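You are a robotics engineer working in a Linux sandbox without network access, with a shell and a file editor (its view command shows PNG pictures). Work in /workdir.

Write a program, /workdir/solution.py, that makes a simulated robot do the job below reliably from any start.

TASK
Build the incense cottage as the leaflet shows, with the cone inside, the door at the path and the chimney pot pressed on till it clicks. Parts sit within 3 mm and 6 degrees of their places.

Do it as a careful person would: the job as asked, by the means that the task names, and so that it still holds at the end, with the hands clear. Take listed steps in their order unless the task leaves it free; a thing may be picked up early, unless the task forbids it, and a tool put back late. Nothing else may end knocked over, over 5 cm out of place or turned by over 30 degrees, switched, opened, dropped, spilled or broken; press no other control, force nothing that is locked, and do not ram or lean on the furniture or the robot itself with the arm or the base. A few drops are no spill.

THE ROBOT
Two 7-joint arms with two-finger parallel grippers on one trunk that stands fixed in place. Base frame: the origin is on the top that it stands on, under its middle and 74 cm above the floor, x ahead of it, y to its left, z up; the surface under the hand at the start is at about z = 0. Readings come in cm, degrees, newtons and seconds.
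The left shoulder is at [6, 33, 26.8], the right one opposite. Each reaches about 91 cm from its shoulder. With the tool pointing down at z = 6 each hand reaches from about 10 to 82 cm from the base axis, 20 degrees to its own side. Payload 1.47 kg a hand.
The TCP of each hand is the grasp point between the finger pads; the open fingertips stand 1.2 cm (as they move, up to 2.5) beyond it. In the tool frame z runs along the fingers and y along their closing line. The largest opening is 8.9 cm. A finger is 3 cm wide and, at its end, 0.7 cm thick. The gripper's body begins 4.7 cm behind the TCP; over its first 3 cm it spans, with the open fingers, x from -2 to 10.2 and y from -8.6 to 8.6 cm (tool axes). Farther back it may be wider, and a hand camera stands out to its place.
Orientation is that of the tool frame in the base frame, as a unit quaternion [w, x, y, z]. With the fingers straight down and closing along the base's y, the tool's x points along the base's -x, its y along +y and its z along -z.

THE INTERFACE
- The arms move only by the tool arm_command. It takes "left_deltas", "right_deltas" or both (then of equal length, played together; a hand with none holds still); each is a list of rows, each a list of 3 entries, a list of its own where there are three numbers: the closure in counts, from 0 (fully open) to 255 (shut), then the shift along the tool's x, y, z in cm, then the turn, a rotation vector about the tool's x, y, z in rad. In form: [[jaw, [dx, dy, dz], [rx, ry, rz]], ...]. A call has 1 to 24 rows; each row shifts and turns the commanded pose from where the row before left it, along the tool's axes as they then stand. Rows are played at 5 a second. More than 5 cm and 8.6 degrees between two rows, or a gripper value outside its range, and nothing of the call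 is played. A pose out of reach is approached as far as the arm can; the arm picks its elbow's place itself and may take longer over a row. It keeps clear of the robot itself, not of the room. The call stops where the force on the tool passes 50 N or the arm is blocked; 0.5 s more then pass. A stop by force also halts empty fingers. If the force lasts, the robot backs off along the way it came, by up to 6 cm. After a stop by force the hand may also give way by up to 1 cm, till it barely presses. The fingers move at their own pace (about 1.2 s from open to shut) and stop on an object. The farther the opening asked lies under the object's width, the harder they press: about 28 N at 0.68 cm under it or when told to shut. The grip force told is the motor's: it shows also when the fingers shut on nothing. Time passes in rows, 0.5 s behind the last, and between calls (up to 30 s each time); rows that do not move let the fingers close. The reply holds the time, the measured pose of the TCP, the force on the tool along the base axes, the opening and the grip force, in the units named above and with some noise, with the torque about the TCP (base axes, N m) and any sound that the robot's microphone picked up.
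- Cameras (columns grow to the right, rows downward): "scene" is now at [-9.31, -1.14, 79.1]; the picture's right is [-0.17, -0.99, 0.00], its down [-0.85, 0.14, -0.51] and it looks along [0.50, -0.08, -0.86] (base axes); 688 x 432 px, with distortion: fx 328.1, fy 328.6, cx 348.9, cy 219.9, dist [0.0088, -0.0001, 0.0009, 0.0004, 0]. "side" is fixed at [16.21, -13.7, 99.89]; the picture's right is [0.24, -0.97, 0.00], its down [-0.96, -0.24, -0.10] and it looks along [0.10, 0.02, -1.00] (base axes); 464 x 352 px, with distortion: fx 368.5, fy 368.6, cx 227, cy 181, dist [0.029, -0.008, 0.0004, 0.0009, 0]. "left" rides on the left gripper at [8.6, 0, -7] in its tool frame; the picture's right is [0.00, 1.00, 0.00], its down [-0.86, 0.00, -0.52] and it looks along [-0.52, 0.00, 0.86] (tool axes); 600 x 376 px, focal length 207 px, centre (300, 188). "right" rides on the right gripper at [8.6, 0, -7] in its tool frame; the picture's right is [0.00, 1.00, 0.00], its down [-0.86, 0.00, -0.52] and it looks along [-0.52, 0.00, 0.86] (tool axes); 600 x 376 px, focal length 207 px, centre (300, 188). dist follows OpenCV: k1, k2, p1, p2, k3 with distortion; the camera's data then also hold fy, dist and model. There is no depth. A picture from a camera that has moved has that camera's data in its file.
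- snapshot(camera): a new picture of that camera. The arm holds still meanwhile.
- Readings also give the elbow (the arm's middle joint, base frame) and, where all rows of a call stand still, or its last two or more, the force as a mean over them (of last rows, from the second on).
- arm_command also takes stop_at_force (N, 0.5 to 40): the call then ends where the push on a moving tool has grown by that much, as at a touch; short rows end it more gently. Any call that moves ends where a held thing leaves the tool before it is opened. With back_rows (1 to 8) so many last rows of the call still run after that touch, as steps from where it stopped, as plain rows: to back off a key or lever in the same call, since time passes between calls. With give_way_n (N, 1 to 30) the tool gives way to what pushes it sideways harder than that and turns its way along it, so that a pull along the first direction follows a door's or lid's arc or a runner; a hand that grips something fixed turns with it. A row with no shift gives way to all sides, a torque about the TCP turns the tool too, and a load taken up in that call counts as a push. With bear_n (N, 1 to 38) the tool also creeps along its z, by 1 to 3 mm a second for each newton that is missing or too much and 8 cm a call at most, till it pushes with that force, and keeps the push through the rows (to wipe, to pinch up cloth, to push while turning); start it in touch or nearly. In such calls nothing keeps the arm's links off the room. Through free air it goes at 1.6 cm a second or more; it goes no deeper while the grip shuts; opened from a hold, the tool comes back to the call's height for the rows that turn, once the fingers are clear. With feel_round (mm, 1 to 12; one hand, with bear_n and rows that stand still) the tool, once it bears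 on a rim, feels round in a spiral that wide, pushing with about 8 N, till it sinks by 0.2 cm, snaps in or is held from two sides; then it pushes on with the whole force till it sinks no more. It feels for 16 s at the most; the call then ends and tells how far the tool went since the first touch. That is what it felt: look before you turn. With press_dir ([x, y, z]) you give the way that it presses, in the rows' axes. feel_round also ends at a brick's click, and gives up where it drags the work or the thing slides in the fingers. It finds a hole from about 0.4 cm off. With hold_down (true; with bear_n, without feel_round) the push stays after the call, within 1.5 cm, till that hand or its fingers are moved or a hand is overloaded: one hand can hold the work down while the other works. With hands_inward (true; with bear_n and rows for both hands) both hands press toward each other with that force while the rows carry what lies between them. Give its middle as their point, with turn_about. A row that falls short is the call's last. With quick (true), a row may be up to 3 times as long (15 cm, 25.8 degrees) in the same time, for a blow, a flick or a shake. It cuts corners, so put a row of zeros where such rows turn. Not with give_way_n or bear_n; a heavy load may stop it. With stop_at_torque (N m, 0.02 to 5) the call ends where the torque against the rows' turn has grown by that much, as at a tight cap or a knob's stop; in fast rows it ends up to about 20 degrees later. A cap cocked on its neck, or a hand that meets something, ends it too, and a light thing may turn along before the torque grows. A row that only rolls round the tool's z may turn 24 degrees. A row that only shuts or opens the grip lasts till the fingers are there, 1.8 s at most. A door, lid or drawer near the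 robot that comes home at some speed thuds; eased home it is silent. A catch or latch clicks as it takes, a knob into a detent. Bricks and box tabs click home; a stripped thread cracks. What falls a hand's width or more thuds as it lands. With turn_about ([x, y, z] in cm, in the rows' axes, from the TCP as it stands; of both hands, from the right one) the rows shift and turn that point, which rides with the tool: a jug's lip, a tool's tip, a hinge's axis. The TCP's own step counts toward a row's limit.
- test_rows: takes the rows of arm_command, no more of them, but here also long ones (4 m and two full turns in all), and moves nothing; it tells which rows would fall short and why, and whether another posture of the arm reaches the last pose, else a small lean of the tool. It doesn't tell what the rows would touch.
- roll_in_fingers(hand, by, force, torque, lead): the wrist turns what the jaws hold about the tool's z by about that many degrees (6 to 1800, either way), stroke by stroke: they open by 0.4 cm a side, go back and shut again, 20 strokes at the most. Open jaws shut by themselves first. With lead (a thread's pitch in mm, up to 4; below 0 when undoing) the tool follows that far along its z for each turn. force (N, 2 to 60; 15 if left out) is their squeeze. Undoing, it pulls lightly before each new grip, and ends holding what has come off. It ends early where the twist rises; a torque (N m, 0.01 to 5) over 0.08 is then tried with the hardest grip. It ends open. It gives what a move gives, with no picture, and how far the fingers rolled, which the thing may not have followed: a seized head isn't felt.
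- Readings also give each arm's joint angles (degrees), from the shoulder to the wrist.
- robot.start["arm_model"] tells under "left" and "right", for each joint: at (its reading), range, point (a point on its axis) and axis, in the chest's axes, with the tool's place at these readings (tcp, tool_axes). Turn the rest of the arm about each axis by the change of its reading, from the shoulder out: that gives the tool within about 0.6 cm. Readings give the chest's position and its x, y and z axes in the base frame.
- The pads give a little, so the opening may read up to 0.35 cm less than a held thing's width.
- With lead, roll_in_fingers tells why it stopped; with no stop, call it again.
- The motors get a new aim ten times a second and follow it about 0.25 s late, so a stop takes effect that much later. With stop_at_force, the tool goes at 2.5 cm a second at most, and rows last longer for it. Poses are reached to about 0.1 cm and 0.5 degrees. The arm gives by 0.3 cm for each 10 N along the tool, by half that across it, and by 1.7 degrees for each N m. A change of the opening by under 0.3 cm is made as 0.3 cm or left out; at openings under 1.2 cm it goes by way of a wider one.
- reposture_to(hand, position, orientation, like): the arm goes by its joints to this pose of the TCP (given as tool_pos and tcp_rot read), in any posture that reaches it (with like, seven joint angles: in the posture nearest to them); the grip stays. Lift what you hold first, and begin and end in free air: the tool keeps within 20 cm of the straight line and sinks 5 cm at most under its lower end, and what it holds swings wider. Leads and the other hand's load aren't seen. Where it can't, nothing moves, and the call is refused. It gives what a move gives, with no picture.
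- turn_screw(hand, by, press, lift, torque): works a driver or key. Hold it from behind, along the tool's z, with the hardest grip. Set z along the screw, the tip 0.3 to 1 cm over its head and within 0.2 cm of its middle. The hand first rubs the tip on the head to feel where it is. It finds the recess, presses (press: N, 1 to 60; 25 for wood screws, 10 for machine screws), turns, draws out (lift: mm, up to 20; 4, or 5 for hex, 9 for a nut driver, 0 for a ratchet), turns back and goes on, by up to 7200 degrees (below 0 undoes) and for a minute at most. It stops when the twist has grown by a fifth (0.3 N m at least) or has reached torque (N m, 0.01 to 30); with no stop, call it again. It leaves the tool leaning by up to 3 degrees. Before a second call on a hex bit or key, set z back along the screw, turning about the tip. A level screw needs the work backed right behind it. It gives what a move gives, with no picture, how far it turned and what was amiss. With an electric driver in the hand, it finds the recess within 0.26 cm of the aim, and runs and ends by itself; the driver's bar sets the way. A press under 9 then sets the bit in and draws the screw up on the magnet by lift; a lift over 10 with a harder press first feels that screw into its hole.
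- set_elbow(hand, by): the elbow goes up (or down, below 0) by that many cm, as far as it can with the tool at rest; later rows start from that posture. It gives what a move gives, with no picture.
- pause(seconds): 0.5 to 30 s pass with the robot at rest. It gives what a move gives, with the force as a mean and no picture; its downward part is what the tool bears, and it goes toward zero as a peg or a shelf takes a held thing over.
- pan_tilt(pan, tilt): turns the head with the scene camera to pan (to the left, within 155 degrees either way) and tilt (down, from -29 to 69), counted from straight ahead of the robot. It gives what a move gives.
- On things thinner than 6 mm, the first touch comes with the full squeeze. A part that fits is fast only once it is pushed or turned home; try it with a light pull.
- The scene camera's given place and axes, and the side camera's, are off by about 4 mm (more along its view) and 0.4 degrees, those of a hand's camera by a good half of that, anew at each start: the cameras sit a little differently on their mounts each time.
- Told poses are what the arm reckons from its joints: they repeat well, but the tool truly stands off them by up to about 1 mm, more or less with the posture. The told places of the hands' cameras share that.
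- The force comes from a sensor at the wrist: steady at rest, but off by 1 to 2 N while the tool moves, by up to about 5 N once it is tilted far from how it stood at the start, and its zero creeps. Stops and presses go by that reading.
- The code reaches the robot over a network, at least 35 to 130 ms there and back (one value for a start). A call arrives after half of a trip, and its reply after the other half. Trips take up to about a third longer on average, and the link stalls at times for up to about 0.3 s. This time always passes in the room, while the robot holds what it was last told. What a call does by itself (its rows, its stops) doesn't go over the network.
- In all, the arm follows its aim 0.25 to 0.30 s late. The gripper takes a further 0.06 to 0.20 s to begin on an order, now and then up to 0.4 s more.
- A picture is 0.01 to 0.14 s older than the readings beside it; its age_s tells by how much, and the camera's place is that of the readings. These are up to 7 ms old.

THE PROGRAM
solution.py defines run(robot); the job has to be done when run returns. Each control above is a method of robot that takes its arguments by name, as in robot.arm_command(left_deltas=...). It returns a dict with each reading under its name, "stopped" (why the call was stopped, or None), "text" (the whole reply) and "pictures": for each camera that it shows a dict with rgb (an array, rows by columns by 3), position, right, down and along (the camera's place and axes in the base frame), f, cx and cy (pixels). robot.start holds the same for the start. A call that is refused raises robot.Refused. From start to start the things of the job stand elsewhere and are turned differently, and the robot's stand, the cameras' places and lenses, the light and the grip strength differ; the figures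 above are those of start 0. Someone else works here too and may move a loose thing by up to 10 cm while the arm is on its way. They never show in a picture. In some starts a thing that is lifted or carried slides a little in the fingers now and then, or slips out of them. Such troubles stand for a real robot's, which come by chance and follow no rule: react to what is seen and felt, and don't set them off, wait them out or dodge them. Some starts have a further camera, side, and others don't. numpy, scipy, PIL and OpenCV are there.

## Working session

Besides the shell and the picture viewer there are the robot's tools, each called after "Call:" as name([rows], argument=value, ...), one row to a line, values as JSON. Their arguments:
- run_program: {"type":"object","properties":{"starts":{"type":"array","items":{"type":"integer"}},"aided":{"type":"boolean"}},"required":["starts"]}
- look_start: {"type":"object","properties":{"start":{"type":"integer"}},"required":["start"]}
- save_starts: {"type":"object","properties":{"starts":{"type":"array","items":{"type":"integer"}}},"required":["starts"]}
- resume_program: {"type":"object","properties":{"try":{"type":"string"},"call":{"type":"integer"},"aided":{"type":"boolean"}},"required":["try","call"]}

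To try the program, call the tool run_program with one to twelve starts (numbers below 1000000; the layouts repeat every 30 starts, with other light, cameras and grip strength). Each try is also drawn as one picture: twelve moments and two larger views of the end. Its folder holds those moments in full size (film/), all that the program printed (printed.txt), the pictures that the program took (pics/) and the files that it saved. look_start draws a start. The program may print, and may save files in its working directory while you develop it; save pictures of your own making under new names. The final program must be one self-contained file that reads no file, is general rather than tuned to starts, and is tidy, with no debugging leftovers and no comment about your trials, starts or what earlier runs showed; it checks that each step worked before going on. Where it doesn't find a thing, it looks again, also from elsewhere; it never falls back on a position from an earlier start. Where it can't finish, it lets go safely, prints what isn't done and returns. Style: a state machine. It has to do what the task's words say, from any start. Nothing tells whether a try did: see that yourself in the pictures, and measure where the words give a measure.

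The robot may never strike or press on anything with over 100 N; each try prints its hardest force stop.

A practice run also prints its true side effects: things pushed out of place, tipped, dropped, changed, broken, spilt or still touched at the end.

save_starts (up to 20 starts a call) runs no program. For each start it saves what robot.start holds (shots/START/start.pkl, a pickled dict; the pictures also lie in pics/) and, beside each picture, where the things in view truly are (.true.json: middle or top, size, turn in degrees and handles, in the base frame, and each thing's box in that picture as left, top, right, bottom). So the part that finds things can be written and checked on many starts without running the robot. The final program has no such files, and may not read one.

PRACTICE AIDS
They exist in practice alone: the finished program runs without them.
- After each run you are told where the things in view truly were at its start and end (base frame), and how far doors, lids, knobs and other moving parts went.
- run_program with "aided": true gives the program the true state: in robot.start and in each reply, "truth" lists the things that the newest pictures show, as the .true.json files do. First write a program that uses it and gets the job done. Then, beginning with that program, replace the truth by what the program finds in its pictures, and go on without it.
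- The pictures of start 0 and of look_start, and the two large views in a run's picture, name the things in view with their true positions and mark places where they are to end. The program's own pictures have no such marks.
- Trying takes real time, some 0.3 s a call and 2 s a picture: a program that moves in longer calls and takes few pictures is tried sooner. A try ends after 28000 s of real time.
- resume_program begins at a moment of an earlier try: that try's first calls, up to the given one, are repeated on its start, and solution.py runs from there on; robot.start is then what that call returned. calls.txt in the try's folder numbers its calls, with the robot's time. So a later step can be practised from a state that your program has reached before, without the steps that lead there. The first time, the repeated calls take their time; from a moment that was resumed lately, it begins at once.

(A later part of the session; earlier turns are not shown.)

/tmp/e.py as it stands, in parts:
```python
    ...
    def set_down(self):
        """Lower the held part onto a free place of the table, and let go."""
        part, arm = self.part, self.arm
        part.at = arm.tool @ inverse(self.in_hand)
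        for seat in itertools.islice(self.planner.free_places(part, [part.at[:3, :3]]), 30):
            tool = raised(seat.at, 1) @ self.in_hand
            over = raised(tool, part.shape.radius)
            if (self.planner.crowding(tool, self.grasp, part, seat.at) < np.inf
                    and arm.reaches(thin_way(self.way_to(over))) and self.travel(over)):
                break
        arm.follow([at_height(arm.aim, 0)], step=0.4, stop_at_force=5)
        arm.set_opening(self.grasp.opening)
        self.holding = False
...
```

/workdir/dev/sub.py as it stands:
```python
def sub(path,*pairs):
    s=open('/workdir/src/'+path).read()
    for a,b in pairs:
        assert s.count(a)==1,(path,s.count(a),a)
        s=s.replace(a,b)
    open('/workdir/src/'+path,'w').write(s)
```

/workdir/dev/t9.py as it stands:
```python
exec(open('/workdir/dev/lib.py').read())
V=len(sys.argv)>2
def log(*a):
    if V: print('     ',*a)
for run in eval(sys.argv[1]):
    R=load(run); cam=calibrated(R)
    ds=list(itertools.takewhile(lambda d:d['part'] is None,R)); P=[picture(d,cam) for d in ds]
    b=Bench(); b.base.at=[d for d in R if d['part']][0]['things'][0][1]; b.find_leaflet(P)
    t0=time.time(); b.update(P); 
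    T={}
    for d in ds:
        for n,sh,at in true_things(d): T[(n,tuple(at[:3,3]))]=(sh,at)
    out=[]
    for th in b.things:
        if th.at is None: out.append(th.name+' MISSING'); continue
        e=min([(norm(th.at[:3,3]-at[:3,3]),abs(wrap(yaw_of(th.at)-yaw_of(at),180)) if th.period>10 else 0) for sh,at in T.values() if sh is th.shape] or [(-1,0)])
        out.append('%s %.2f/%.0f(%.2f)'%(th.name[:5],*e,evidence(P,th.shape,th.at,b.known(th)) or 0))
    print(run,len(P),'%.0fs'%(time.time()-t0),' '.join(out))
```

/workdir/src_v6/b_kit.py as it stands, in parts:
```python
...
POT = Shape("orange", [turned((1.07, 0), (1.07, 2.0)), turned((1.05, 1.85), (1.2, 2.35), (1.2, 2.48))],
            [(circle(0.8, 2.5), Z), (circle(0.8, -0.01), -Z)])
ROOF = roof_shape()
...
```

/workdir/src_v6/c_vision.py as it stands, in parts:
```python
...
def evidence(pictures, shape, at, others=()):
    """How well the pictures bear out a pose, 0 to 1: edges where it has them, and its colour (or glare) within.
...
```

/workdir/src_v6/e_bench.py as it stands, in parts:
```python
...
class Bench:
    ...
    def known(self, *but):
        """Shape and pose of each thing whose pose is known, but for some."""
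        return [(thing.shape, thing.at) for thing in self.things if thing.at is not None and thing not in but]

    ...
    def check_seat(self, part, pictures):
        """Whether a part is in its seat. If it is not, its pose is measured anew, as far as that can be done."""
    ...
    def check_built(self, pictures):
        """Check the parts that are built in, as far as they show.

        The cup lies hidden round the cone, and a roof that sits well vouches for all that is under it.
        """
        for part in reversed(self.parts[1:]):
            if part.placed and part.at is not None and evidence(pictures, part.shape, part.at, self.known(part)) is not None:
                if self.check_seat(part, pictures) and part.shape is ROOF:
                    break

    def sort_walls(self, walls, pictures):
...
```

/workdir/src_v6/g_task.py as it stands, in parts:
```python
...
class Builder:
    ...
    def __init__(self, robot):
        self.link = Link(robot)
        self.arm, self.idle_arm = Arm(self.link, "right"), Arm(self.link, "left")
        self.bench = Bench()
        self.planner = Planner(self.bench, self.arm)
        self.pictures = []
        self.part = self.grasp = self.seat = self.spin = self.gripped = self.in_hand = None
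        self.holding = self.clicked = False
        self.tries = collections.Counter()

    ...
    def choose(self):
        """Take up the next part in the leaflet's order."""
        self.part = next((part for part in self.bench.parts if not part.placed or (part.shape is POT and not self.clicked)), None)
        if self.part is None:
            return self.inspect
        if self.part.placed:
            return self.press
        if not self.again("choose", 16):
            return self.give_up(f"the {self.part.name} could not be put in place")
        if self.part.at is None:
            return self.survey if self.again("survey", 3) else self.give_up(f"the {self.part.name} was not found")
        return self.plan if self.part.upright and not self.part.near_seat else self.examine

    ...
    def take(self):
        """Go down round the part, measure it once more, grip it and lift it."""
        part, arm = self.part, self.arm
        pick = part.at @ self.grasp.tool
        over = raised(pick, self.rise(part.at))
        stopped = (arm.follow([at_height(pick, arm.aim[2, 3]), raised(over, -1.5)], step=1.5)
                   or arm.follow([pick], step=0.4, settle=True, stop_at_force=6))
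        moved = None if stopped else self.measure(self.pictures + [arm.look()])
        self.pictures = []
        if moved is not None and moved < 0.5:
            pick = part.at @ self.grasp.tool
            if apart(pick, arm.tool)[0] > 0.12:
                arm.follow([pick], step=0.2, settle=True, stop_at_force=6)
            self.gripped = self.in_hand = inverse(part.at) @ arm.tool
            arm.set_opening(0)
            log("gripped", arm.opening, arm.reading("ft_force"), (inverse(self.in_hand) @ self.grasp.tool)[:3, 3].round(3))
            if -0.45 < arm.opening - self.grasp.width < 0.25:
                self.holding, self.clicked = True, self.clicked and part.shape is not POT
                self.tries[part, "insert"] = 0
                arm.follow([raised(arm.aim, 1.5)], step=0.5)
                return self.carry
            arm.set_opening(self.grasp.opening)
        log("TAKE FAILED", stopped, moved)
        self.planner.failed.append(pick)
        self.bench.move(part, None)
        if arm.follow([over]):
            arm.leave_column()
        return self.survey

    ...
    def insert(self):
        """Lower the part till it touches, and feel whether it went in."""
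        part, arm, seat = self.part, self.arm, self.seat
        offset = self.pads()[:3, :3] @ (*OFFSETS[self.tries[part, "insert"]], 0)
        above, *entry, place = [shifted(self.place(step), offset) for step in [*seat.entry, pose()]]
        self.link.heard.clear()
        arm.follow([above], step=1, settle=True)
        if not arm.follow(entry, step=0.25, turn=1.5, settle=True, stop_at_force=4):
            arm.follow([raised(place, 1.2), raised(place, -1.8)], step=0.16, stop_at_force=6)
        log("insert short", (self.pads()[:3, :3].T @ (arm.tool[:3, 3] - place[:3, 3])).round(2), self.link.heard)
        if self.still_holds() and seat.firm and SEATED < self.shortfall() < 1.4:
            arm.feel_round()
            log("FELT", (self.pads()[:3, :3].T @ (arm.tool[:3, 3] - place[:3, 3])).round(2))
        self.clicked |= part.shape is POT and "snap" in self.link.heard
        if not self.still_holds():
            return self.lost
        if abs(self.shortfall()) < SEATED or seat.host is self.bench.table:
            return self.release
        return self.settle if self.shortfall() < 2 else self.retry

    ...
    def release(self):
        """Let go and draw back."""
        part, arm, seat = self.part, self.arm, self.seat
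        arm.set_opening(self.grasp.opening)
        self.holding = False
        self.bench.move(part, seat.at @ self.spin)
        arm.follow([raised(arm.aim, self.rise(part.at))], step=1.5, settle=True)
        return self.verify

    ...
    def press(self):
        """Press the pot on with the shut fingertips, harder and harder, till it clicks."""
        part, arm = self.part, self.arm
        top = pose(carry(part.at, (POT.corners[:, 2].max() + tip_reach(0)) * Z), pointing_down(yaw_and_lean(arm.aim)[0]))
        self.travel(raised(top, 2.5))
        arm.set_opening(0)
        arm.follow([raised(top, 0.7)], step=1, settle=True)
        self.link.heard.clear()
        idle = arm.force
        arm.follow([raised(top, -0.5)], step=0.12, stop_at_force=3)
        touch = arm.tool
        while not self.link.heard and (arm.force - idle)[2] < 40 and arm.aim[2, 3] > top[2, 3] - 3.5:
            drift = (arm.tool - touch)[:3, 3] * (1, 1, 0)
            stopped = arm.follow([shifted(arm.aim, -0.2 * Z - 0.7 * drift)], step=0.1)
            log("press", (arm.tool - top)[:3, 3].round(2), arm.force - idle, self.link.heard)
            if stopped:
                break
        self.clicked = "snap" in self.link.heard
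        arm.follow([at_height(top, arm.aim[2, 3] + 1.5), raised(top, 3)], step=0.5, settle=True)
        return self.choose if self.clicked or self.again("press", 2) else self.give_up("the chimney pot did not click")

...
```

```bash
cd /workdir && cat src/c_vision.py src/f_plan.py
```

```text
# -------------------------------------------------------------------- seeing

# Each colour is a choice of ranges: hue, saturation, and brightness relative to the base's grey.
COLOURS = {
    "pale": [((-999, 999), (-1, 0.17), (0.42, 9))],
    "white": [((-999, 999), (-1, 0.17), (1.13, 9))],
    None: [((-999, 999), (-9, 9), (-9, 9))],
    "gold": [((27, 58), (0.56, 2), (0.15, 9)), ((41, 62), (0.35, 2), (0.5, 9)), ((33, 70), (0.12, 2), (1.25, 9))],
    "purple": [((250, 315), (0.2, 0.8), (0.15, 9))],
    "green": [((85, 146), (0.15, 0.6), (0.15, 9))],
    "red": [((2, 17), (0.36, 0.8), (0.22, 9))],
    "orange": [((-5, 26), (0.63, 2), (-1, 9)), ((12, 30), (0.38, 2), (1.0, 9))],
}


class Camera:
    """What has been learnt of a hand camera: how it sits on its mount, and how it sees the base's grey."""

    def __init__(self):
        self.correction = np.zeros(6)
        self.grey = np.full(3, 160.0)
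        self.calibrated = False


class Picture:
    """A hand camera's picture, with the pose and opening of the hand that took it."""

    def __init__(self, data, camera, tool, opening):
        self.camera, self.tool, self.opening = camera, tool, opening
        self.rgb = cv2.GaussianBlur(np.asarray(data["rgb"], np.float32), (0, 0), 0.6)
        u, _, vt = np.linalg.svd(np.column_stack([data["right"], data["down"], data["along"]]))
        self.told = pose(data["position"], u @ vt)
        self.focal = np.array([data["f"], data.get("fy", data["f"])])
        self.centre = np.array([data["cx"], data["cy"]]) - 0.5
        self.size = np.array(self.rgb.shape[1::-1])
        self.refresh()

    def refresh(self):
        """Take over the camera's present calibration."""
        self.eye = self.told @ twist(self.camera.correction)
        self.maps = {}
        self.covered = np.zeros(self.rgb.shape[:2], np.uint8)
        self.cover(hand(self.opening, False), self.tool, 3 if self.camera.calibrated else 15)

    def balance(self):
        """A first guess at the camera's grey: the colour of the palest things in view."""
        rgb = self.rgb[(self.covered == 0) & (self.rgb.max(axis=2) < 250)]
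        self.camera.grey = 0.9 * np.median(rgb[rgb.min(axis=1) >= np.percentile(rgb.min(axis=1), 90)], axis=0)

    def cover(self, shape, at, margin):
        """Leave out the pixels of a thing that rides with the camera."""
        self.covered |= cv2.dilate(self.silhouette(shape, at), np.ones((margin, margin)))

    def pixels(self, in_camera):
        return in_camera[..., :2] / np.maximum(in_camera[..., 2:], 0.2) * self.focal + self.centre

    def project(self, points):
        return self.pixels(carry(inverse(self.eye), points))

    def silhouette(self, shape, at):
        mask = np.zeros(self.rgb.shape[:2], np.uint8)
        for solid in shape.solids:
            corners = carry(inverse(self.eye) @ at, solid.corners)
            ahead, behind = corners[corners[:, 2] > 1], corners[corners[:, 2] <= 1]
            cuts = [a + (b - a) * (a[2] - 1) / (a[2] - b[2]) for a in ahead for b in behind]
            if len(ahead):
                outline = np.int32(np.round(8 * self.pixels(np.array([*ahead, *cuts]))))
                cv2.fillConvexPoly(mask, cv2.convexHull(outline), 1, shift=3)
        return mask

    def at(self, image, pixels):
        index = np.clip(np.rint(pixels), 0, self.size - 1).astype(np.int32)
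        return image[index[..., 1], index[..., 0]]

    def shows(self, pixels):
        """Whether these pixels lie in the picture and are not covered by the hand."""
        return ((pixels > 2) & (pixels < self.size - 3)).all(axis=-1) & (self.at(self.covered, pixels) == 0)

    def sees(self, points, others):
        """Whether these points are in view, and not behind one of the other things."""
        seen = self.shows(self.project(points))
        for other, other_at in others:
            seen[seen] = ~other.hides(other_at, self.eye[:3, 3], points[seen])
        return seen

    def colour(self, name):
        """For each pixel, how well it has this colour: 0 to 1."""
        if name not in self.maps:
            hsv = cv2.cvtColor(np.float32(self.rgb / self.camera.grey / 2), cv2.COLOR_RGB2HSV)
            values = (hsv[..., 0] + 30) % 360 - 30, hsv[..., 1], 2 * hsv[..., 2]
            self.maps[name] = np.max([
                np.min([np.clip(0.5 + np.minimum(v - low, high - v) / soft, 0, 1)
                        for v, (low, high), soft in zip(values, ranges, (4, 0.1, 0.15))], axis=0)
                for ranges in COLOURS[name]], axis=0).astype(np.float32)
        return self.maps[name]

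    def outline(self, shape, at, others=()):
        """The shape's edge points that can be seen: their indices, pixels, and normals in the picture.

        A normal points out of the shape where the edge is part of its silhouette, which is also told.
        """
        eye, turn = self.eye[:3, 3], at[:3, :3]
        points = carry(at, shape.point)
        view = (eye - points) @ turn
        front1, front2 = (shape.n1 * view).sum(axis=1) > 0, (shape.n2 * view).sum(axis=1) > 0
        rim = front1 != front2
        steep = (shape.n1 * unit(view)).sum(axis=1) > 0.25
        wanted = rim | (front1 & shape.is_sharp & (steep | ~shape.is_mark))
        index = np.flatnonzero(wanted & (points[:, 2] > -0.3))
        index = index[self.sees(points[index], [(shape, at), *others])]
        pixels = self.project(points[index])
        normals = unit(self.project(points[index] + 0.01 * shape.along[index] @ turn.T) - pixels)[:, ::-1] * (1, -1)
        outward = self.project(points[index] + 0.01 * (shape.n1 + shape.n2)[index] @ turn.T) - pixels
        normals *= np.where((normals * outward).sum(axis=1) < 0, -1, 1)[:, None]
        return index, pixels, normals, rim[index]

    def edges(self, pixels, normals, rim, colour, reach):
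        """Seek an edge along each normal; gives its offset in pixels and its strength."""
        if not len(pixels):
            return np.zeros(0), np.zeros(0)
        steps = np.arange(-reach - 1, reach + 1.01, 0.5)
        line = pixels[:, None] + steps[:, None] * normals[:, None]
        aside = (normals[:, ::-1] * (1, -1))[:, None]

        def across(image):
            return sum(cv2.remap(image, np.float32(line + k * aside), None, cv2.INTER_CUBIC,
                                 borderMode=cv2.BORDER_REPLICATE) for k in (-1, 0, 1)) / 3

        rgb, own = across(self.rgb), across(self.colour(colour))
        rise = norm(rgb[:, 2:] - rgb[:, :-2])
        rise = np.hypot(rise, 25 * rim[:, None] * np.maximum(own[:, :-2] - own[:, 2:], 0))
        before, here, after = rise[:, :-2], rise[:, 1:-1], rise[:, 2:]
        peaks = np.where((here > before) & (here >= after) & self.shows(line[:, 2:-2]), here, 0)
        best = (np.sqrt(peaks) * np.exp(-0.5 * (steps[2:-2] / reach) ** 2)).argmax(axis=1)
        a, b, c, strength = (v[np.arange(len(best)), best] for v in (before, here, after, peaks))
        return steps[2:-2][best] + np.clip(0.25 * (a - c) / np.minimum(a - 2 * b + c, -1e-6), -0.3, 0.3), strength


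EDGE_STRENGTH = 5.0


def votes(normals):
    """Weights for edge points, 1 on average, such that the edges of each direction count alike."""
    weights = 1 / (3 + ((normals @ normals.T) ** 8).sum(axis=1))
    return weights * len(weights) / max(weights.sum(), 1e-9)


def adjust(scene, sigma, reaches):
    """Find the numbers for which models' edges lie best on the pictures' edges.

    scene(numbers) lists (picture, its eye, shape, its pose, the things that may hide it).
    The numbers are expected near zero, within sigma. Gives them and their covariance.
    """
    sigma = np.asarray(sigma, float)
    numbers, prior = np.zeros(len(sigma)), np.diag(sigma ** -2)
    weight_sum = prior
    for reach in reaches:
        matches = []
        for picture, eye, shape, at, others in scene(numbers):
            picture.eye = eye
            index, pixels, normals, rim = picture.outline(shape, at, others)
            offset, strength = picture.edges(pixels, normals, rim, shape.colour, reach)
            good = strength > EDGE_STRENGTH
            matches.append((shape.point[index[good]], (pixels + offset[:, None] * normals)[good], normals[good],
                            (votes(normals) * np.minimum(strength / 15, 1))[good]))

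        def misses(trial):
            return np.concatenate([((picture.pixels(carry(inverse(eye) @ at, points)) - found) * normals).sum(axis=1)
                                   for (picture, eye, _, at, _), (points, found, normals, _)
                                   in zip(scene(trial), matches)])

        miss, trust = misses(numbers), np.concatenate([m[3] for m in matches])
        slope = np.column_stack([(misses(numbers + step) - miss) / 1e-4 for step in 1e-4 * np.eye(len(sigma))])
        step = np.zeros(len(sigma))
        for scale in reach * np.array([2, 1, 0.7, 0.5, 0.4, 0.4]):
            weighted = slope.T * trust / (1 + ((miss + slope @ step) / scale) ** 2) ** 2
            weight_sum = weighted @ slope + prior
            step = -np.linalg.solve(weight_sum, weighted @ miss + prior @ numbers)
        numbers = numbers + step
    return numbers, np.linalg.inv(weight_sum)


def nudged(at, frame, numbers):
    """A pose shifted along and turned about the axes of a frame."""
    return frame @ twist(numbers) @ inverse(frame) @ at


# How far a pose may be off: shifts in cm, then turns in rad.
STANDING = (1.0, 1.0, 0.004, 1e-4, 1e-4, 0.2)
UPRIGHT = (1.0, 1.0, 0.1, 1e-4, 1e-4, 0.2)
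ANYHOW = (1.0, 1.0, 1.0, 0.3, 0.3, 0.3)
IN_SEAT = (0.04, 0.04, 0.04, 0.005, 0.005, 0.01)


def fit(pictures, shape, at, others=(), sigma=STANDING, frame=None):
    """The pose near the given one that fits the pictures best. sigma is told in a frame, or at the shape's middle."""
    frame = pose(carry(at, shape.middle)) if frame is None else frame

    def scene(numbers):
        moved = nudged(at, frame, numbers)
        return [(picture, picture.eye, shape, moved, others) for picture in pictures]

    return nudged(at, frame, adjust(scene, sigma, (7, 4.5, 2.5, 1.5, 1.5))[0])


def evidence(pictures, shape, at, others=()):
    """How well the pictures bear out a pose, 0 to 1: edges where it has them, and its colour (or glare) within.

    Gives None where they show too little of that place to tell.
    """
    on_edge, weights, coloured, in_view = [], [], [], 0
    points = carry(at, shape.middle + 0.9 * (thin_out(shape.skin, 200) - shape.middle))
    for picture in pictures:
        index, pixels, normals, rim = picture.outline(shape, at, others)
        offset, strength = picture.edges(pixels, normals, rim, shape.colour, 2.0)
        on_edge.append((np.abs(offset) < 1.0) & (strength > EDGE_STRENGTH))
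        weights.append(votes(normals) * np.where(rim | shape.is_mark[index] | on_edge[-1], 1, 0.3))
        seen = picture.sees(points, others)
        pixels = picture.project(points[seen])
        glare = picture.at(picture.rgb, pixels).max(axis=1, initial=0) > 240
        coloured.append(np.maximum(picture.at(picture.colour(shape.colour), pixels), glare))
        in_view = max(in_view, seen.mean())
    on_edge, coloured = np.concatenate(on_edge), np.concatenate(coloured)
    if len(on_edge) < (15 if in_view > 0.25 else 60) or not len(coloured):
        return None
    return float(np.average(on_edge, weights=np.concatenate(weights)) * min(1.0, coloured.mean() / 0.7))


def calibrate(camera, pictures, base, others):
    """Find how the camera sits on its mount from pictures of the base; gives the base's pose."""
    def placed(numbers):
        return nudged(base, pose(base[:3, 3]), [*numbers[6:8], -base[2, 3], 0, 0, numbers[8]])

    def scene(numbers):
        correction = twist(camera.correction + numbers[:6])
        return [(picture, picture.told @ correction, BASE, placed(numbers), others) for picture in pictures]

    numbers, _ = adjust(scene, [0.3] * 3 + [0.005] * 3 + [1, 1, 0.1], (9, 6, 4, 2.5, 1.5, 1.5))
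    base = placed(numbers)
    camera.correction = camera.correction + numbers[:6]
    camera.calibrated = True
    plain = carry(base, [(x, y, BASE_TOP) for x in np.arange(3, 9.5, 0.5) for y in (-6, -5, -4, -1, 0, 1, 2, 6)])
    greys = []
    for picture in pictures:
        picture.refresh()
        pixels = picture.project(plain)
        greys.append(picture.at(picture.rgb, pixels[picture.shows(pixels)]))
    if sum(map(len, greys)):
        camera.grey = np.median(np.vstack(greys), axis=0)
    return base


def face_match(pictures, at, others):
    """For each kind of wall, how well its openings match where the face of a wall at this pose is not plain."""
    x, z = (v.ravel() for v in np.meshgrid(np.arange(-3.6, 3.7, 0.15), np.arange(1.5, 6.1, 0.15)))
    holes = np.array([np.any([(x > x0) & (x < x1) & (z > z0) & (z < z1) for x0, x1, z0, z1 in openings], axis=0)
                      for openings in OPENINGS.values()])
    basis = np.column_stack([x ** 0, x, z, x * x, x * z, z * z])
    total, area_sum = np.zeros(len(holes)), 300.0
    for picture in pictures:
        side = np.sign(carry(inverse(at), picture.eye[:3, 3])[1])
        points = carry(at, np.column_stack([x, np.full_like(x, side * THICK / 2), z]))
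        seen = picture.sees(points, others)
        if seen.mean() > 0.7:
            pixels = picture.project(points)
            rgb, plain = picture.at(picture.rgb, pixels), seen & ~holes.any(axis=0)
            stray = np.sqrt(norm(rgb - basis @ np.linalg.lstsq(basis[plain], rgb[plain], rcond=None)[0]))
            area = cv2.contourArea(cv2.convexHull(np.float32(pixels[seen])))
            total += area * np.nan_to_num(np.corrcoef(stray[seen], holes[:, seen])[0, 1:])
            area_sum += area
    return dict(zip(OPENINGS, total / area_sum))


class Search:
    """Seeks a shape by its colour, among the things that are known.

    Pixels that show a thing of its colour tell nothing; nor does the want of colour where a thing may hide it.
    Against the base, which is pale too, a wall shows only where it is brighter.
    """

    def __init__(self, pictures, shape, known):
        self.pictures, self.shape, self.known = pictures, shape, known
        self.gap = float(np.clip(shape.radius * 0.07, 0.25, 0.7))
        self.inner = shape.middle + 0.85 * (thin_out(shape.skin, 40) - shape.middle)
        outermost = shape.solids[0].depth(shape.point) < 0.01 if shape is ROOF else ~shape.is_mark
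        self.border = thin_out(np.flatnonzero(outermost), 120)
        self.maps, self.telling = [], []
        for picture in pictures:
            colour, telling = picture.colour(shape.colour).copy(), np.float32(picture.covered == 0)
            telling[[0, -1]] = telling[:, [0, -1]] = 0
            for other, at in known:
                inside = picture.silhouette(other, at) > 0
                tinged = other.radius > 3 * shape.radius and colour[inside].sum() > 0.2 * inside.sum()
                if other is BASE and shape.colour == "pale":
                    colour[inside] = picture.colour("white")[inside]
< truncated lines 298-370 >
...d all(norm(carry(at, middle) - carry(other, middle)) > 0.3 * self.shape.radius + 0.6
                                         or apart(at, other)[1] > 40 for other in best):
                best.append(at)
        return [at for _, at in sorted((self.climb(at, sigma) for at in best), key=lambda entry: -entry[0])]


# ------------------------------------------------------------------ planning

PAD = 3.0
STEEPEST = 65

# Where a lying part can be gripped: the grip's yaw, its width, its height on the part, and the half thickness there.
HOLDS = {WINDOW_WALL: [(90, 8.4, 4.3, 0.45), (0, THICK, 5.0, 4.2)], DOOR_WALL: [(90, 8.4, 4.3, 0.45), (0, THICK, 5.0, 4.2)],
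         END_WALL: [(90, 8.0, 4.3, 0.45), (0, THICK, 5.0, 4.0)],
         TALL_FIR: [(90, 3.6, 2.95, 0.45), (90, 2.55, 5.9, 0.45), (0, THICK, 3.5, 1.2)],
         SHORT_FIR: [(90, 2.8, 1.95, 0.45), (90, 2.0, 3.9, 0.45), (0, THICK, 2.3, 1.0)],
         CUP: [(0, 2.76, 0, 1.3)], CONE: [(0, 1.3, 0, 0.55)], POT: [(0, 2.35, 0, 1.1)],
         ROOF: [(0, 2.6, 6.2, 1.0), (90, 2.6, 6.2, 1.0)]}

# How the parts can lie on the table.
LYING = {CUP: [rot(X, 90)], CONE: [rot(X, 100)], POT: [rot(X, 90)], ROOF: [rot(Y, 90), rot(X, 122)],
         **{shape: [rot(X, 90), rot(Y, 90 if shape in OPENINGS else 101)] for shape in TABS}}


class Grasp:
    """A way to hold a part: the tool's pose in the part's frame, and the opening with which the hand comes and goes.

    A makeshift grasp only serves to set the part down somewhere else.
    """

    def __init__(self, tool, width, play=1.2, makeshift=True, cost=0):
        self.tool, self.width, self.makeshift, self.cost = tool, width, makeshift, cost
        self.opening = min(FULL_OPENING, width + play)


FIST = Grasp(pose(), 0, 0)


def over_axis(spin, tilt, width, height, from_corner):
    """A tool pose, tilted about its closing line.

    The pads' front edges cross the part's axis at a height, and that far from their lower corner.
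    """
    axes = spin[:3, :3] @ DOWN @ rot(Y, tilt)
    tip = np.array([-np.sign(axes[2, 0]) * (PAD / 2 - from_corner), 0, tip_reach(width)])
    return pose(height * Z - axes @ tip, axes)


def plain_grasps(part):
    """Grasps from the part's top, with which it can be fitted."""
    for tilt in (0, 15, -15, 30, -30, 45, -45):
        slope = abs(np.sin(np.radians(tilt)))
        from_corner = min(PAD / 2, 0.2 / max(slope, 0.01))
        for spin in part.spins({ROUND: 20, 180: 90 if part.shape is ROOF else 180}[part.period]):
            tool = over_axis(spin, tilt, part.width, part.tips + from_corner * slope, from_corner)
            yield Grasp(tool, part.width, 1.6 if part.period == ROUND else 2.0, makeshift=False)


def righting_grasps(part, at):
    """Slanting grasps that clear the table both where the part lies and where it stands."""
    spins = [0]
    if part.period == ROUND:
        spins = range(0, 180, 20) if abs(at[2, 2]) > 0.95 else [yaw_of(pose(turn=np.outer(at[2, :3], X)))]
    for (yaw, width, height, half), angle in itertools.product(HOLDS[part.shape], (22, 30, 36, 41, 45, 49, 54, 60, 68)):
        sin, cos = np.sin(np.radians(angle)), np.cos(np.radians(angle))
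        beyond = min(PAD / 2, (half - 0.12) / cos)
        for spin, half_turn, sign in itertools.product(spins, (0, 180), (1, -1)):
            tool = over_axis(flat(0, 0, 0, yaw + spin + half_turn), sign * angle, width,
                             max(height, PAD * sin + 0.15) - beyond * sin, PAD - beyond)
            yield Grasp(tool, width)


def loose_grasps(part):
    """Grasps from above of a part that lies in any way, wherever the pads find two faces opposite each other."""
    shape, down = part.shape, -part.at[2, :3]
    lines = [X, Y, Z]
    if part.period == ROUND:
        lines = [Z, unit(np.cross(Z, down))] if abs(down[2]) < 0.95 else [rot(Z, yaw) @ X for yaw in range(0, 180, 30)]
    floor = ((shape.corners - shape.middle) @ down).max() - 0.15
    ways = [(line, along) for line in lines if abs(line @ down) < 0.75
            for along in [rot(line, tilt) @ unit(down - (down @ line) * line) for tilt in range(-60, 61, 15)]
            + [axis for axis in (X, Y, Z, -X, -Y, -Z) if abs(axis @ line) < 1e-6 and axis @ down > 0.7]]
    for (line, along), aside in itertools.product(ways, np.arange(-4, 5) * min(1, shape.radius / 4)):
        axes = np.column_stack([np.cross(line, along), line, along])
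        points = (shape.skin - shape.middle) @ axes - aside * X
        points = points[np.abs(points[:, 0]) < PAD / 2]
        if len(points):
            slope = down @ axes
            depth = min(points[:, 2].max() - 0.15, points[:, 2].min() + PAD,
                        (floor - aside * slope[0] - PAD / 2 * abs(slope[0])) / slope[2])
            points = points[points[:, 2] < depth - 0.3]
        if len(points):
            low, high = points[:, 1].min(), points[:, 1].max()
            left, right = (points[np.abs(points[:, 1] - y) < 0.03][:, ::2].mean(axis=0) for y in (low, high))
            if norm(left - right) < 0.5 and abs(left[0]) < PAD / 2 - 0.55 and 0.8 < high - low < FULL_OPENING - 0.4:
                tool = pose(shape.middle + axes @ (aside, (low + high) / 2, depth - tip_reach(high - low)), axes)
                if gap(hand(high - low + 0.4), tool, shape, pose()) > 0.05:
                    for roll in (0, 180):
                        yield Grasp(tool @ flat(0, 0, 0, roll), high - low, cost=0.5 + 0.2 * aside ** 2)


Plan = collections.namedtuple("Plan", "cost grasp seat spin")


class Planner:
    """Chooses grasp and seat for a part, and ways that keep clear of the things on the bench."""

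    def __init__(self, bench, arm):
        self.bench, self.arm = bench, arm
        self.failed = []

    def effort(self, tool, grasp):
        """A cost for the tool's tilt, for the arm's strain, and for the likeness to poses that have failed."""
        alike = sum(norm(tool[:3, 3] - other[:3, 3]) < 4 and apart(tool, other)[1] < 25 for other in self.failed)
        return (tilt_of(tool) / (30 if grasp.makeshift else 17)) ** 2 + self.arm.strain(tool) + 18 * alike

    def crowding(self, tool, grasp, part, at):
        """A cost for how near the hand comes to other things; it may come close to those that the part touches."""
        shape, others, unknown, cost = hand(grasp.opening), self.bench.obstacles(part), self.bench.unknown(), 0
        if (lowest(hand(grasp.width), tool) < -0.05 or gap(hand(grasp.opening, False), tool, *KEEP_OUT) < 0.3
                or clearance(self.arm.knuckle(tool), others + unknown + [(TABLE, pose())]) < KNUCKLE_RADIUS + 1):
            return np.inf
        for other, other_at in others + ROBOT:
            room = gap(shape, tool, other, other_at)
            if room < ROOMY:
                touched = gap(part.shape, at, other, other_at) < 0.15
                if room < (0.03 if touched else 0.25):
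                    return np.inf
                cost += 0 if touched and other in (BASE, CUP, ROOF, *RACKS) else 2 * (ROOMY - room) ** 2
        return cost + sum(max(0, -gap(shape, tool, *zone)) for zone in unknown)

    def way(self, start, goal, opening, load=None, from_here=True):
        """Poses from start to goal: up, across at the least height that is clear, and down.

        A load is a part and the tool's pose in its frame.
        """
        moving = [(hand(opening), pose())] + ([(load[0].shape, inverse(load[1]))] if load else [])
        obstacles = self.bench.obstacles(*(load[:1] if load else ())) + self.bench.unknown() + [(TABLE, pose())]
        least = max(start[2, 3], goal[2, 3])
        for z in np.arange(least, max(least, 36) + 1, 1.5):
            across = [at_height(start, z)] + self.arm.arc(at_height(start, z), at_height(goal, z), from_here)
            if clearance([self.arm.knuckle(tool) for tool in across], obstacles).min() > KNUCKLE_RADIUS + 1 and all(
                    gap(shape, tool @ in_tool, *obstacle) > 1.2
                    for tool in across for shape, in_tool in moving for obstacle in obstacles):
                break
        return across + [goal]

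    def lifted_clear(self, tool, opening):
        """The tool's pose, raised till the hand is well clear of all things."""
        obstacles = self.bench.obstacles() + self.bench.unknown()
        while any(gap(hand(opening), tool, *obstacle) < ROOMY for obstacle in obstacles):
            tool = shifted(tool, 1.5 * Z)
        return tool

    def free_places(self, part, turns):
        """Seats on the table, clear of other things, for the part turned in these ways; the nearest first."""
        shape, others = part.shape, self.bench.obstacles(part) + self.bench.unknown() + ROBOT
        places = np.array([(x, y + self.bench.base.at[1, 3], 1) for x in range(12, 54, 3) for y in range(-30, 31, 3)])
        room = clearance(places, others)
        for place in sorted(places[room > min(shape.radius, 3) + 2.5], key=lambda place: norm(place - part.at[:3, 3])):
            for turn in turns:
                at = resting(shape, turn, place - Z)
                if all(gap(shape, at, *other) > 1.5 for other in others):
                    yield Seat(self.bench.table, at)

    def stands(self, part):
        """Seats where a part can stand for a while: free slots in the racks, or free places on the table."""
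        if part.shape in TABS:
            seats = [Seat(rack, pose((0, y, RACK_TOP))) for rack in self.bench.racks if rack.at is not None
                     for y, length in RACKS[rack.shape] if length > TABS[part.shape]]
            grasp = next(plain_grasps(part))
            return [seat for seat in seats if self.crowding(seat.at @ grasp.tool, grasp, part, seat.at) < np.inf
                    and all(gap(part.shape, seat.at, *other) > 1 for other in self.bench.known(part, seat.host))]
        turns = [rot(Z, yaw) for yaw in range(0, part.period, 45)]
        return list(itertools.islice(self.free_places(part, turns), 12 * len(turns)))

    def beds(self, part, stands):
        """Seats on the table where a part lies such that the hand has room to stand it up."""
        def handy(seat):
            return any(self.effort(tool, grasp) < 6 and self.crowding(tool, grasp, part, seat.at) < 2
                       for grasp in grasps for tool in [seat.at @ grasp.tool])

        seats = []
        for lying in LYING[part.shape]:
            grasps = [grasp for grasp in righting_grasps(part, pose(turn=lying)) if self.best_end(part, grasp, stands)]
            turns = [rot(Z, yaw) @ lying for yaw in range(0, 360, 30)]
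            seats += itertools.islice(filter(handy, self.free_places(part, turns)), 24 if grasps else 0)
        return seats

    def best_end(self, part, grasp, seats):
        """The cheapest way to set the part down with this grasp, or None."""
        ends = sorted((Plan(self.effort(tool, grasp), grasp, seat, spin)
                       for seat in seats for spin in part.spins(20 if part.period == ROUND else None)
                       for tool in [seat.at @ spin @ grasp.tool] if tilt_of(tool) < STEEPEST), key=first)
        best = None
        for end in ends:
            if best and (best.cost < end.cost + 0.5 or end.cost > ends[0].cost + 2):
                break
            at = end.seat.at @ end.spin
            drop = 0 if at[2, 2] > 0.9 else np.clip(0.1 - lowest(hand(grasp.width), at @ grasp.tool), 0, 1)
            cost = end.cost + 3 * drop + self.crowding(raised(at, drop) @ grasp.tool, grasp, part, raised(at, drop))
            if cost < (best.cost if best else np.inf):
                best = end._replace(cost=cost)
        return best

    def best_plan(self, part, grasps, seats, limit):
        """The cheapest plan that brings the part to one of the seats, or None."""
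        picks = [(grasp.cost + self.effort(tool, grasp), grasp, tool)
                 for grasp in grasps for tool in [part.at @ grasp.tool] if tilt_of(tool) < STEEPEST]
        best = None
        for cost, grasp, tool in sorted(picks, key=first):
            if cost > limit - 0.3:
                break
            cost += self.crowding(tool, grasp, part, part.at)
            end = cost < limit and self.best_end(part, grasp, seats)
            if end and cost + end.cost < limit:
                best, limit = end, cost + end.cost
        return best and best._replace(cost=limit)

    def plan(self, part):
        """A plan for a part: straight to its seat; else to where it stands, or at least lies handier, to be gripped anew."""
        plan = self.best_plan(part, plain_grasps(part), [part.seat], 35)
        if plan:
            return plan
        grasps, stands = [*plain_grasps(part), *righting_grasps(part, part.at), *loose_grasps(part)], self.stands(part)
        return self.best_plan(part, grasps, stands, 35) or self.best_plan(part, grasps, self.beds(part, stands), 60)

    def slides(self, part):
        """Level shifts of a part that meet nothing and don't roll it, each with a cost for how near other things it ends."""
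        shape, slides = part.shape, []
        others = [other for other in self.bench.obstacles(part) + self.bench.unknown() + ROBOT + [KEEP_OUT]
                  if highest(*other) > lowest(shape, part.at) + 0.3]
        overlaps = [min(0, gap(shape, part.at, *other)) - 0.15 for other in others]
        for yaw in range(0, 360, 15):
            for length in range(1, 11):
                shift = length * rot(Z, yaw) @ X
                at, rolls = shifted(part.at, shift), part.period == ROUND and abs(np.cross(part.at[:3, 2], shift)[2]) > 1.2
                if rolls or any(gap(shape, at, *other) < overlap for other, overlap in zip(others, overlaps)):
                    break
                room = np.array([other.depth(carry(inverse(other_at) @ at, shape.middle)) for other, other_at in others])
                if length > 2:
                    slides.append(((np.maximum(9 - room, 0) ** 2).sum() / 4 + length / 2, shift))
        return sorted(slides, key=first)

    def drags(self, part):
        """Ways to drag a part into the open under the shut fingertips: first and last tool pose, the cheapest first."""
        drags, slides = [], self.slides(part)[:30:3]
        for yaw, height in itertools.product(range(0, 360, 30), np.array([0, -0.4, 0.4]) * part.shape.radius):
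            start = pose(carry(part.at, part.shape.middle + height * Z) + tip_reach(0) * Z, pointing_down(yaw))
            while gap(hand(0), start, part.shape, part.at) < 0:
                start = raised(start, 0.15)
            for cost, shift in slides if self.crowding(start, FIST, part, part.at) < np.inf else ():
                tools = [shifted(start, share * shift) for share in np.linspace(0, 1, 4)]
                cost += max(self.effort(tool, FIST) + self.crowding(tool, FIST, part, part.at) for tool in tools)
                drags.append((cost + abs(height), start, tools[-1]))
        return [(start, end) for cost, start, end in sorted(drags, key=first) if cost < np.inf]
```

```bash
cd /workdir && python3 - <<'EOF'
s=open('/tmp/e.py').read()
s=s.replace('        """Lower the held part onto a free place of the table, and let go."""','        \\"\\"\\"Lower the held part onto a free place of the table, and let go.\\"\\"\\"')
open('/tmp/e.py','w').write(s)
import ast; ast.parse(s)
EOF
diff -r src src_v6 && python3 /tmp/e.py && diff -r src src_v6 | wc -l; cat dev/t30.py; cat build.sh; cat dev/x_drop.py
```

```text
135
# check_seat on recorded pictures: false alarms, and misses when the seat is lowered/tilted artificially
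exec(open('/workdir/dev/lib.py').read())
L=[]
def log(*a): L.append(a)
def one(f):
    R=pickle.load(open(f,'rb')); out=[]
    for ck,g in itertools.groupby(R,key=lambda d:d.get('ck')):
        g=list(g); st=g[0]['state']
        if st not in ('verify','inspect','examine'): continue
        b=Bench()
        for t,(n,at,placed) in zip(b.things,g[0]['things']): t.at=at; t.placed=bool(placed)
        P=[picture(d) for d in g]; b.refit(b.base,P)
        for p in b.parts:
            if p.at is None or not p.near_seat or (st!='inspect' and p.name!=g[0]['part']) or (st=='inspect' and b.parts.index(p)<6): continue
            keep=p.at,p.placed,p.seat.local; res=[]
            d={ROOF:0.6,POT:0.85,CONE:0.7}.get(p.shape,0.85); w=p.shape.corners[:,0].max() if p.shape not in TABS else TABS[p.shape]/2
            a=min(20,np.degrees(d/2/w))
            for mod in (pose(),pose(-d*Z),inverse(pose((0.25,0,d/2),rot(Y,a)))):
                p.seat.local=keep[2]@mod; r=b.check_seat(p,P); res.append((bool(r),)+tuple(float(v) for v in L[-1][2:])); p.seat.local=keep[2]; p.placed=keep[1]; b.move(p,keep[0])
            out.append((f[5:16],ck,st,p.name,res))
    return out
if __name__=='__main__':
  C=collections.defaultdict(lambda:[0,0,0,0])
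  with multiprocessing.Pool(2) as pool:
    for out in pool.imap(one,sorted(glob.glob('runs/%s*/rec.pkl'%sys.argv[1]))):
        for run,ck,st,n,res in out:
            c=C[n]; c[0]+=1; c[1]+=not res[0][0]; c[2]+=res[1][0]; c[3]+=res[2][0]
            if not res[0][0]: print('ALARM',run,ck,st,n,res[0][1:])
            for k in (1,2):
                if res[k][0]: print('MISS%d'%k,run,ck,st,n,res[k][1:])
  print(dict(C))
#!/bin/sh
cd /workdir
if [ "$1" = final ]; then cat src/*.py | grep -v '^ *log(' > solution.py; else cat src/*.py dev/footer.py $1 > solution.py; fi
python3 -c "import ast;ast.parse(open('solution.py').read())"

_RNG = np.random.default_rng(SEED if "SEED" in globals() else 0)
_DROPPED = collections.Counter()
def HOOK(b, state):
    if b.state_name == "carry" and b.seat is b.part.seat and _DROPPED[b.part.name] < 1 and any(k in b.part.name for k in DROPS) and b.still_holds():
        _DROPPED[b.part.name] += 1
        rng = np.random.default_rng(int(abs(b.part.at[0, 3]) * 1000))
        way = b.way_to(b.place(b.seat.entry[0]))
        n = rng.integers(1, max(2, int(len(way) * SHARE)) + 1)
        b.arm.follow(way[:n]); b.arm.set_opening(b.grasp.opening); b.holding = False
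        return b.lost
    return state()
DROPS, SHARE = ["roof", "pot", "fir"], 0.8
```

```bash
cd /workdir && ./build.sh && time timeout 550 python3 dev/t30.py "0[34][39]" 2>&1 | tail -50
```

```text
MISS1 039_start61 208 verify roof (0.88, 0.95, 1.04, 1.8)
MISS1 039_start61 222 examine outer end wall (0.94, 0.99, 0.08, 0.32)
MISS1 039_start61 249 examine outer end wall (0.96, 0.9, 0.09, 0.95)
MISS1 039_start61 255 examine two-window wall (0.84, 0.93, 0.09, 0.57)
ALARM 043_start66 91 verify chimney pot (0.55, 0.75, 0.1, 1.42)
ALARM 043_start67 68 examine two-window wall (0.43, 0.45, 0.16, 1.92)
MISS2 043_start67 68 examine two-window wall (0.55, 0.54, 1.12, 1.34)
MISS1 043_start67 84 verify roof (0.79, 0.87, 0.74, 1.33)
ALARM 043_start67 154 examine chimney pot (0.77, 0.93, 0.28, 1.12)
ALARM 043_start67 164 examine roof (0.5, 0.9, 1.15, 1.8)
MISS2 043_start68 100 verify roof (0.87, 0.93, 1.07, 1.74)
{'burner cup': [9, 0, 0, 0], 'incense cone': [7, 0, 0, 0], 'two-window wall': [10, 1, 1, 1], 'outer end wall': [9, 0, 2, 0], 'inner end wall': [7, 0, 0, 0], 'door wall': [8, 0, 0, 0], 'roof': [8, 1, 2, 1], 'chimney pot': [10, 2, 0, 0], 'short fir': [3, 0, 0, 0], 'tall fir': [2, 0, 0, 0]}
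real	0m52.528s
user	1m35.286s
sys	0m0.519s
```

```bash
cd /workdir && cat > /tmp/e2.py <<'EOF'
exec(open('/workdir/dev/sub.py').read())
sub('e_bench.py',
("        self.dropped = False\n","        self.dropped = self.clicked = False\n"),
("""        The cup lies hidden round the cone, and a roof that sits well vouches for all that is under it.
""","""        The cup lies hidden round the cone. A roof that sits well vouches for all under it, and for a pot that has clicked.
"""),
("""            if part.placed and part.at is not None and evidence(pictures, part.shape, part.at, self.known(part)) is not None:
                if self.check_seat(part, pictures) and part.shape is ROOF:
                    break
""","""            if part.placed and not part.clicked and part.at is not None:
                shows = evidence(pictures, part.shape, part.at, self.known(part)) is not None
                if shows and self.check_seat(part, pictures) and part.shape is ROOF:
                    break
"""))
sub('g_task.py',
("self.holding = self.clicked = False","self.holding = False"),
("(part.shape is POT and not self.clicked)","(part.shape is POT and not part.clicked)"),
("self.holding, self.clicked = True, self.clicked and part.shape is not POT","self.holding, part.clicked = True, False"),
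('self.clicked |= part.shape is POT','part.clicked |= part.shape is POT'),
('self.clicked = "snap" in self.link.heard','part.clicked = "snap" in self.link.heard'),
("self.choose if self.clicked or","self.choose if part.clicked or"))
EOF
python3 /tmp/e2.py; grep -n "clicked" src/*.py dev/*.py | cut -c1-200; cat dev/footer.py; cat dev/resume.py
```

```text
src/e_bench.py:87:        self.dropped = self.clicked = False
src/e_bench.py:253:        The cup lies hidden round the cone. A roof that sits well vouches for all under it, and for a pot that has clicked.
src/e_bench.py:256:            if part.placed and not part.clicked and part.at is not None:
src/g_task.py:223:        self.part = next((part for part in self.bench.parts if not part.placed or (part.shape is POT and not part.clicked)), None)
src/g_task.py:325:                self.holding, part.clicked = True, False
src/g_task.py:383:        part.clicked |= part.shape is POT and "snap" in self.link.heard
src/g_task.py:453:        part.clicked = "snap" in self.link.heard
src/g_task.py:455:        return self.choose if part.clicked or self.again("press", 2) else self.give_up("the chimney pot did not click")
dev/footer.py:44:                arms=[(a.aim.tolist(), a.jaw, a.camera.correction.tolist(), a.camera.grey.tolist(), a.camera.calibrated) for a in (b.arm, b.idle_arm)], clicked=b.clicked,
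dev/footer.py:55:    b.clicked = c.get("clicked", False); b.part = c["part"] and T[c["part"]]; b.spin, b.in_hand, b.holding = A(c["spin"]), A(c["in_hand"]), c["holding"]; b.gripped = A(c["gripped"])


# ---- development only
import pickle as _pickle, time as _time, traceback as _tb, base64 as _b64
_REC, _CK, _B, _LOG, _NOTE = [], [], [None], [], []
_EL = {}
def log(*a):
    line = " ".join(str(x) for x in a); _LOG.append("    " + line)
    if line[:3].isupper(): _NOTE.append("%d:%s" % (len(_CK) - 1, line[:44]))
def _show(at): return '(%.2f %.2f %.2f yaw %.1f tilt %.1f)'%(*at[:3,3],yaw_of(at),between(at[:3,2],Z))
class _Robot:
    def __init__(s, robot): s.r, s.n, s.start, s.Refused = robot, 0, robot.start, robot.Refused
    def __getattr__(s, name):
        def call(**a):
            s.n += 1
            r = s.last = getattr(s.r, name)(**a)
            for h in ("left", "right"):
                if h + "_elbow" in r and r[h + "_elbow"][2] < _EL.get(h, 99): _EL[h] = r[h + "_elbow"][2]
            if r.get("right_elbow", [0, 0, 99])[2] < 35 and _EL.get("ck") != len(_CK): _EL["ck"] = len(_CK); log("ELBOW", r["right_elbow"][2], r["right_tool_pos"])
            if r.get("heard"): log("heard", r["heard"]); _NOTE.append(str(r["heard"]))
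            if name == "test_rows" and "fall short" in r["text"]: log("unreached", r["text"][:150].replace("\n", " "))
            st = r.get("stopped")
            if st and "as much as" not in st and "it sank" not in st: log("STOP", st.split("):")[-1][:90])
            return r
        return call
_look = Arm.look
def _look2(self):
    p = _look(self); b = _B[0]; r = self.link.robot.last; data = dict(r["pictures"][self.name]); data["rgb"] = np.asarray(data["rgb"], np.uint8)
    _REC.append(dict(data=data, tool=self.tool, opening=self.opening, arm=self.name, state=b.state_name, part=b.part and b.part.name, ck=len(_CK) - 1,
                     correction=self.camera.correction.copy(), grey=self.camera.grey.copy(), calibrated=self.camera.calibrated, truth=r.get("truth"),
                     in_hand=b.in_hand, things=[(t.name, None if t.at is None else t.at.copy(), getattr(t, "placed", None)) for t in b.bench.things]))
    key = b.part and {"outer end wall": "end wall", "inner end wall": "end wall", "roof": "cottage roof"}.get(b.part.name, b.part.name)
    tr = sorted([t for t in (r.get("truth") or []) if t["name"] == key], key=lambda t: norm(np.array(t["centre"]) - self.tool[:3, 3]))
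    log("picture", len(_REC) - 1, *[(t["centre"], t["yaw"], t["tilt"], "in tool", carry(inverse(self.tool), t["centre"]).round(2).tolist()) for t in tr[:1]])
    if b.state_name == "survey" and b.part: _dump()
    return p
def _dump():
    open("log.txt", "w").write("\n".join(_LOG) + "\n")
    _pickle.dump(_REC, open("rec.pkl", "wb")); _pickle.dump(_CK, open("ck.pkl", "wb"))
Arm.look = _look2
def _save(b):
    T = b.bench.things + [b.bench.table]
    return dict(call=b.link.robot.n, state=b.state_name, things=[(None if t.at is None else t.at.tolist(), getattr(t, "placed", None)) for t in b.bench.things], foot=b.bench.leaflet_foot and float(b.bench.leaflet_foot),
                arms=[(a.aim.tolist(), a.jaw, a.camera.correction.tolist(), a.camera.grey.tolist(), a.camera.calibrated) for a in (b.arm, b.idle_arm)], clicked=b.clicked,
                part=b.part and T.index(b.part), grasp=b.grasp and {k: np.asarray(v).tolist() for k, v in b.grasp.__dict__.items()},
                seat=b.seat and (b.part is not None and b.seat is b.part.seat, T.index(b.seat.host), b.seat.local.tolist()),
                spin=None if b.spin is None else b.spin.tolist(), in_hand=None if b.in_hand is None else b.in_hand.tolist(), gripped=None if b.gripped is None else b.gripped.tolist(), holding=bool(b.holding))
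def _restore(b, c):
    A = lambda v: None if v is None else np.array(v); T = b.bench.things + [b.bench.table]
    for t, (at, placed) in zip(T, c["things"]):
        t.at = A(at); t.seen = None if at is None else carry(t.at, t.shape.middle)
        if placed is not None: t.placed = placed
    b.bench.leaflet_foot = c["foot"]
    for a, (aim, a.jaw, co, gr, a.camera.calibrated) in zip((b.arm, b.idle_arm), c["arms"]): a.aim, a.camera.correction, a.camera.grey = A(aim), A(co), A(gr)
    b.clicked = c.get("clicked", False); b.part = c["part"] and T[c["part"]]; b.spin, b.in_hand, b.holding = A(c["spin"]), A(c["in_hand"]), c["holding"]; b.gripped = A(c["gripped"])
    if c["grasp"]: b.grasp = Grasp.__new__(Grasp); b.grasp.__dict__.update(c["grasp"], tool=A(c["grasp"]["tool"]))
    if c["seat"]: b.seat = b.part.seat if c["seat"][0] else Seat(T[c["seat"][1]], A(c["seat"][2]))
    b.link.robot.n = c["call"]
    for t in b.bench.parts:
        if t.seen is None: t.seen = b.arm.tool[:3, 3]
    return getattr(b, c["state"])
RESUME, HOOK = None, None
def run(robot):
    robot = _Robot(robot)
    if RESUME: robot.start = robot.pause(seconds=0.5)
    b = _B[0] = Builder(robot); t0 = _time.time()
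    state = _restore(b, RESUME) if RESUME else b.make_room
    robot.n += bool(RESUME)
    trace = []
    try:
        while state:
            b.state_name = getattr(state, "__name__", None) or state.func.__name__
            _CK.append(_save(b))
            _LOG.append("#%d %.0fs/%.0f/%.0f %s %s %s" % (len(_CK) - 1, b.link.readings["time_s"], _time.time() - t0, _time.process_time(), b.state_name, b.part and b.part.name, b.arm.name))
            if b.state_name in ("survey", "settle", "retry", "examine", "change_hands", "lost") and b.part: _NOTE.append("%d:%s %s" % (len(_CK) - 1, b.state_name, b.part.name[:9]))
            state = HOOK(b, state) if HOOK else state()
            if b.state_name == "survey":
                for t in b.bench.things:
                    if not getattr(t, "placed", False): log("   ", t.name, None if t.at is None else _show(t.at))
    except Exception:
        print("CRASH", _tb.format_exc()[-900:])
    finally:
        print("; ".join(_NOTE)[:900], "| cpu %.0f real %.0f" % (_time.process_time(), _time.time() - t0))
        _dump()
# usage: resume.py run checkpoint [extra.py]
import sys,glob,pickle,subprocess
run=glob.glob('/workdir/runs/%s*'%sys.argv[1])[0]; c=pickle.load(open(run+'/ck.pkl','rb'))[int(sys.argv[2])]
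subprocess.run(['/workdir/build.sh']+sys.argv[3:])
open('/workdir/solution.py','a').write('\nRESUME = %r\n'%c)
print(run.split('/')[-1],'call',c['call'],c['state'])
```

```bash
cd /workdir && sed -i 's/clicked=b.clicked/clicked=b.bench.parts[7].clicked/; s/b.clicked = c.get/b.bench.parts[7].clicked = c.get/' dev/footer.py && ./build.sh && (timeout 280 python3 dev/t9.py "['036_start53','039_start58','039_start59','039_start60']" 2>&1 | tail -8; timeout 250 python3 dev/t18.py "range(12)" 10 2>&1 | tail -5)
```

```text
036_start53 8 18s base 0.06/0(0.97) rack 0.13/1(0.79) rack 0.12/1(0.72) burne 0.10/0(0.90) incen 0.11/0(0.99) two-w 0.12/0(0.93) outer 0.04/0(0.95) inner 0.08/0(0.94) door  0.05/0(0.94) roof 0.13/0(0.88) chimn 0.14/0(0.97) short 0.09/1(0.90) tall  0.08/0(0.90)
039_start58 8 14s base 0.08/0(0.97) rack 0.15/0(0.81) rack 0.04/0(0.77) burne 0.15/0(0.92) incen 0.18/0(1.00) two-w 0.13/0(0.95) outer 0.05/0(0.95) inner 0.06/0(0.94) door  0.14/0(0.97) roof 0.06/0(0.89) chimn 0.08/0(0.91) short 0.08/0(0.96) tall  0.16/0(0.89)
039_start59 8 16s base 0.07/1(0.96) rack 0.03/0(0.81) rack 0.11/1(0.77) burne 0.05/0(0.90) incen 0.15/0(0.99) two-w 0.03/0(0.97) outer 0.10/1(0.92) inner 0.10/1(0.94) door  0.07/1(0.94) roof 0.07/0(0.89) chimn 0.13/0(0.96) short 0.07/1(0.92) tall  0.09/0(0.91)
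039_start60 8 16s base 0.10/1(0.98) rack 0.11/0(0.81) rack 0.15/0(0.78) burne 0.12/0(0.92) incen 0.08/0(0.99) two-w 0.08/0(0.94) outer 0.15/0(0.93) inner 0.16/0(0.93) door  0.10/1(0.95) roof 0.12/0(0.91) chimn 0.19/0(0.96) short 0.15/1(0.96) tall  0.11/1(0.89)
7 burner cup 9/30°; two-window wall 9/0°
8 two-window wall 9/0°
9 incense cone 11/30°; two-window wall 9/0°; short fir 9/30°
10 burner cup 11/30°; two-window wall 9/0°
11 two-window wall 9/0°; short fir 9/30°
```

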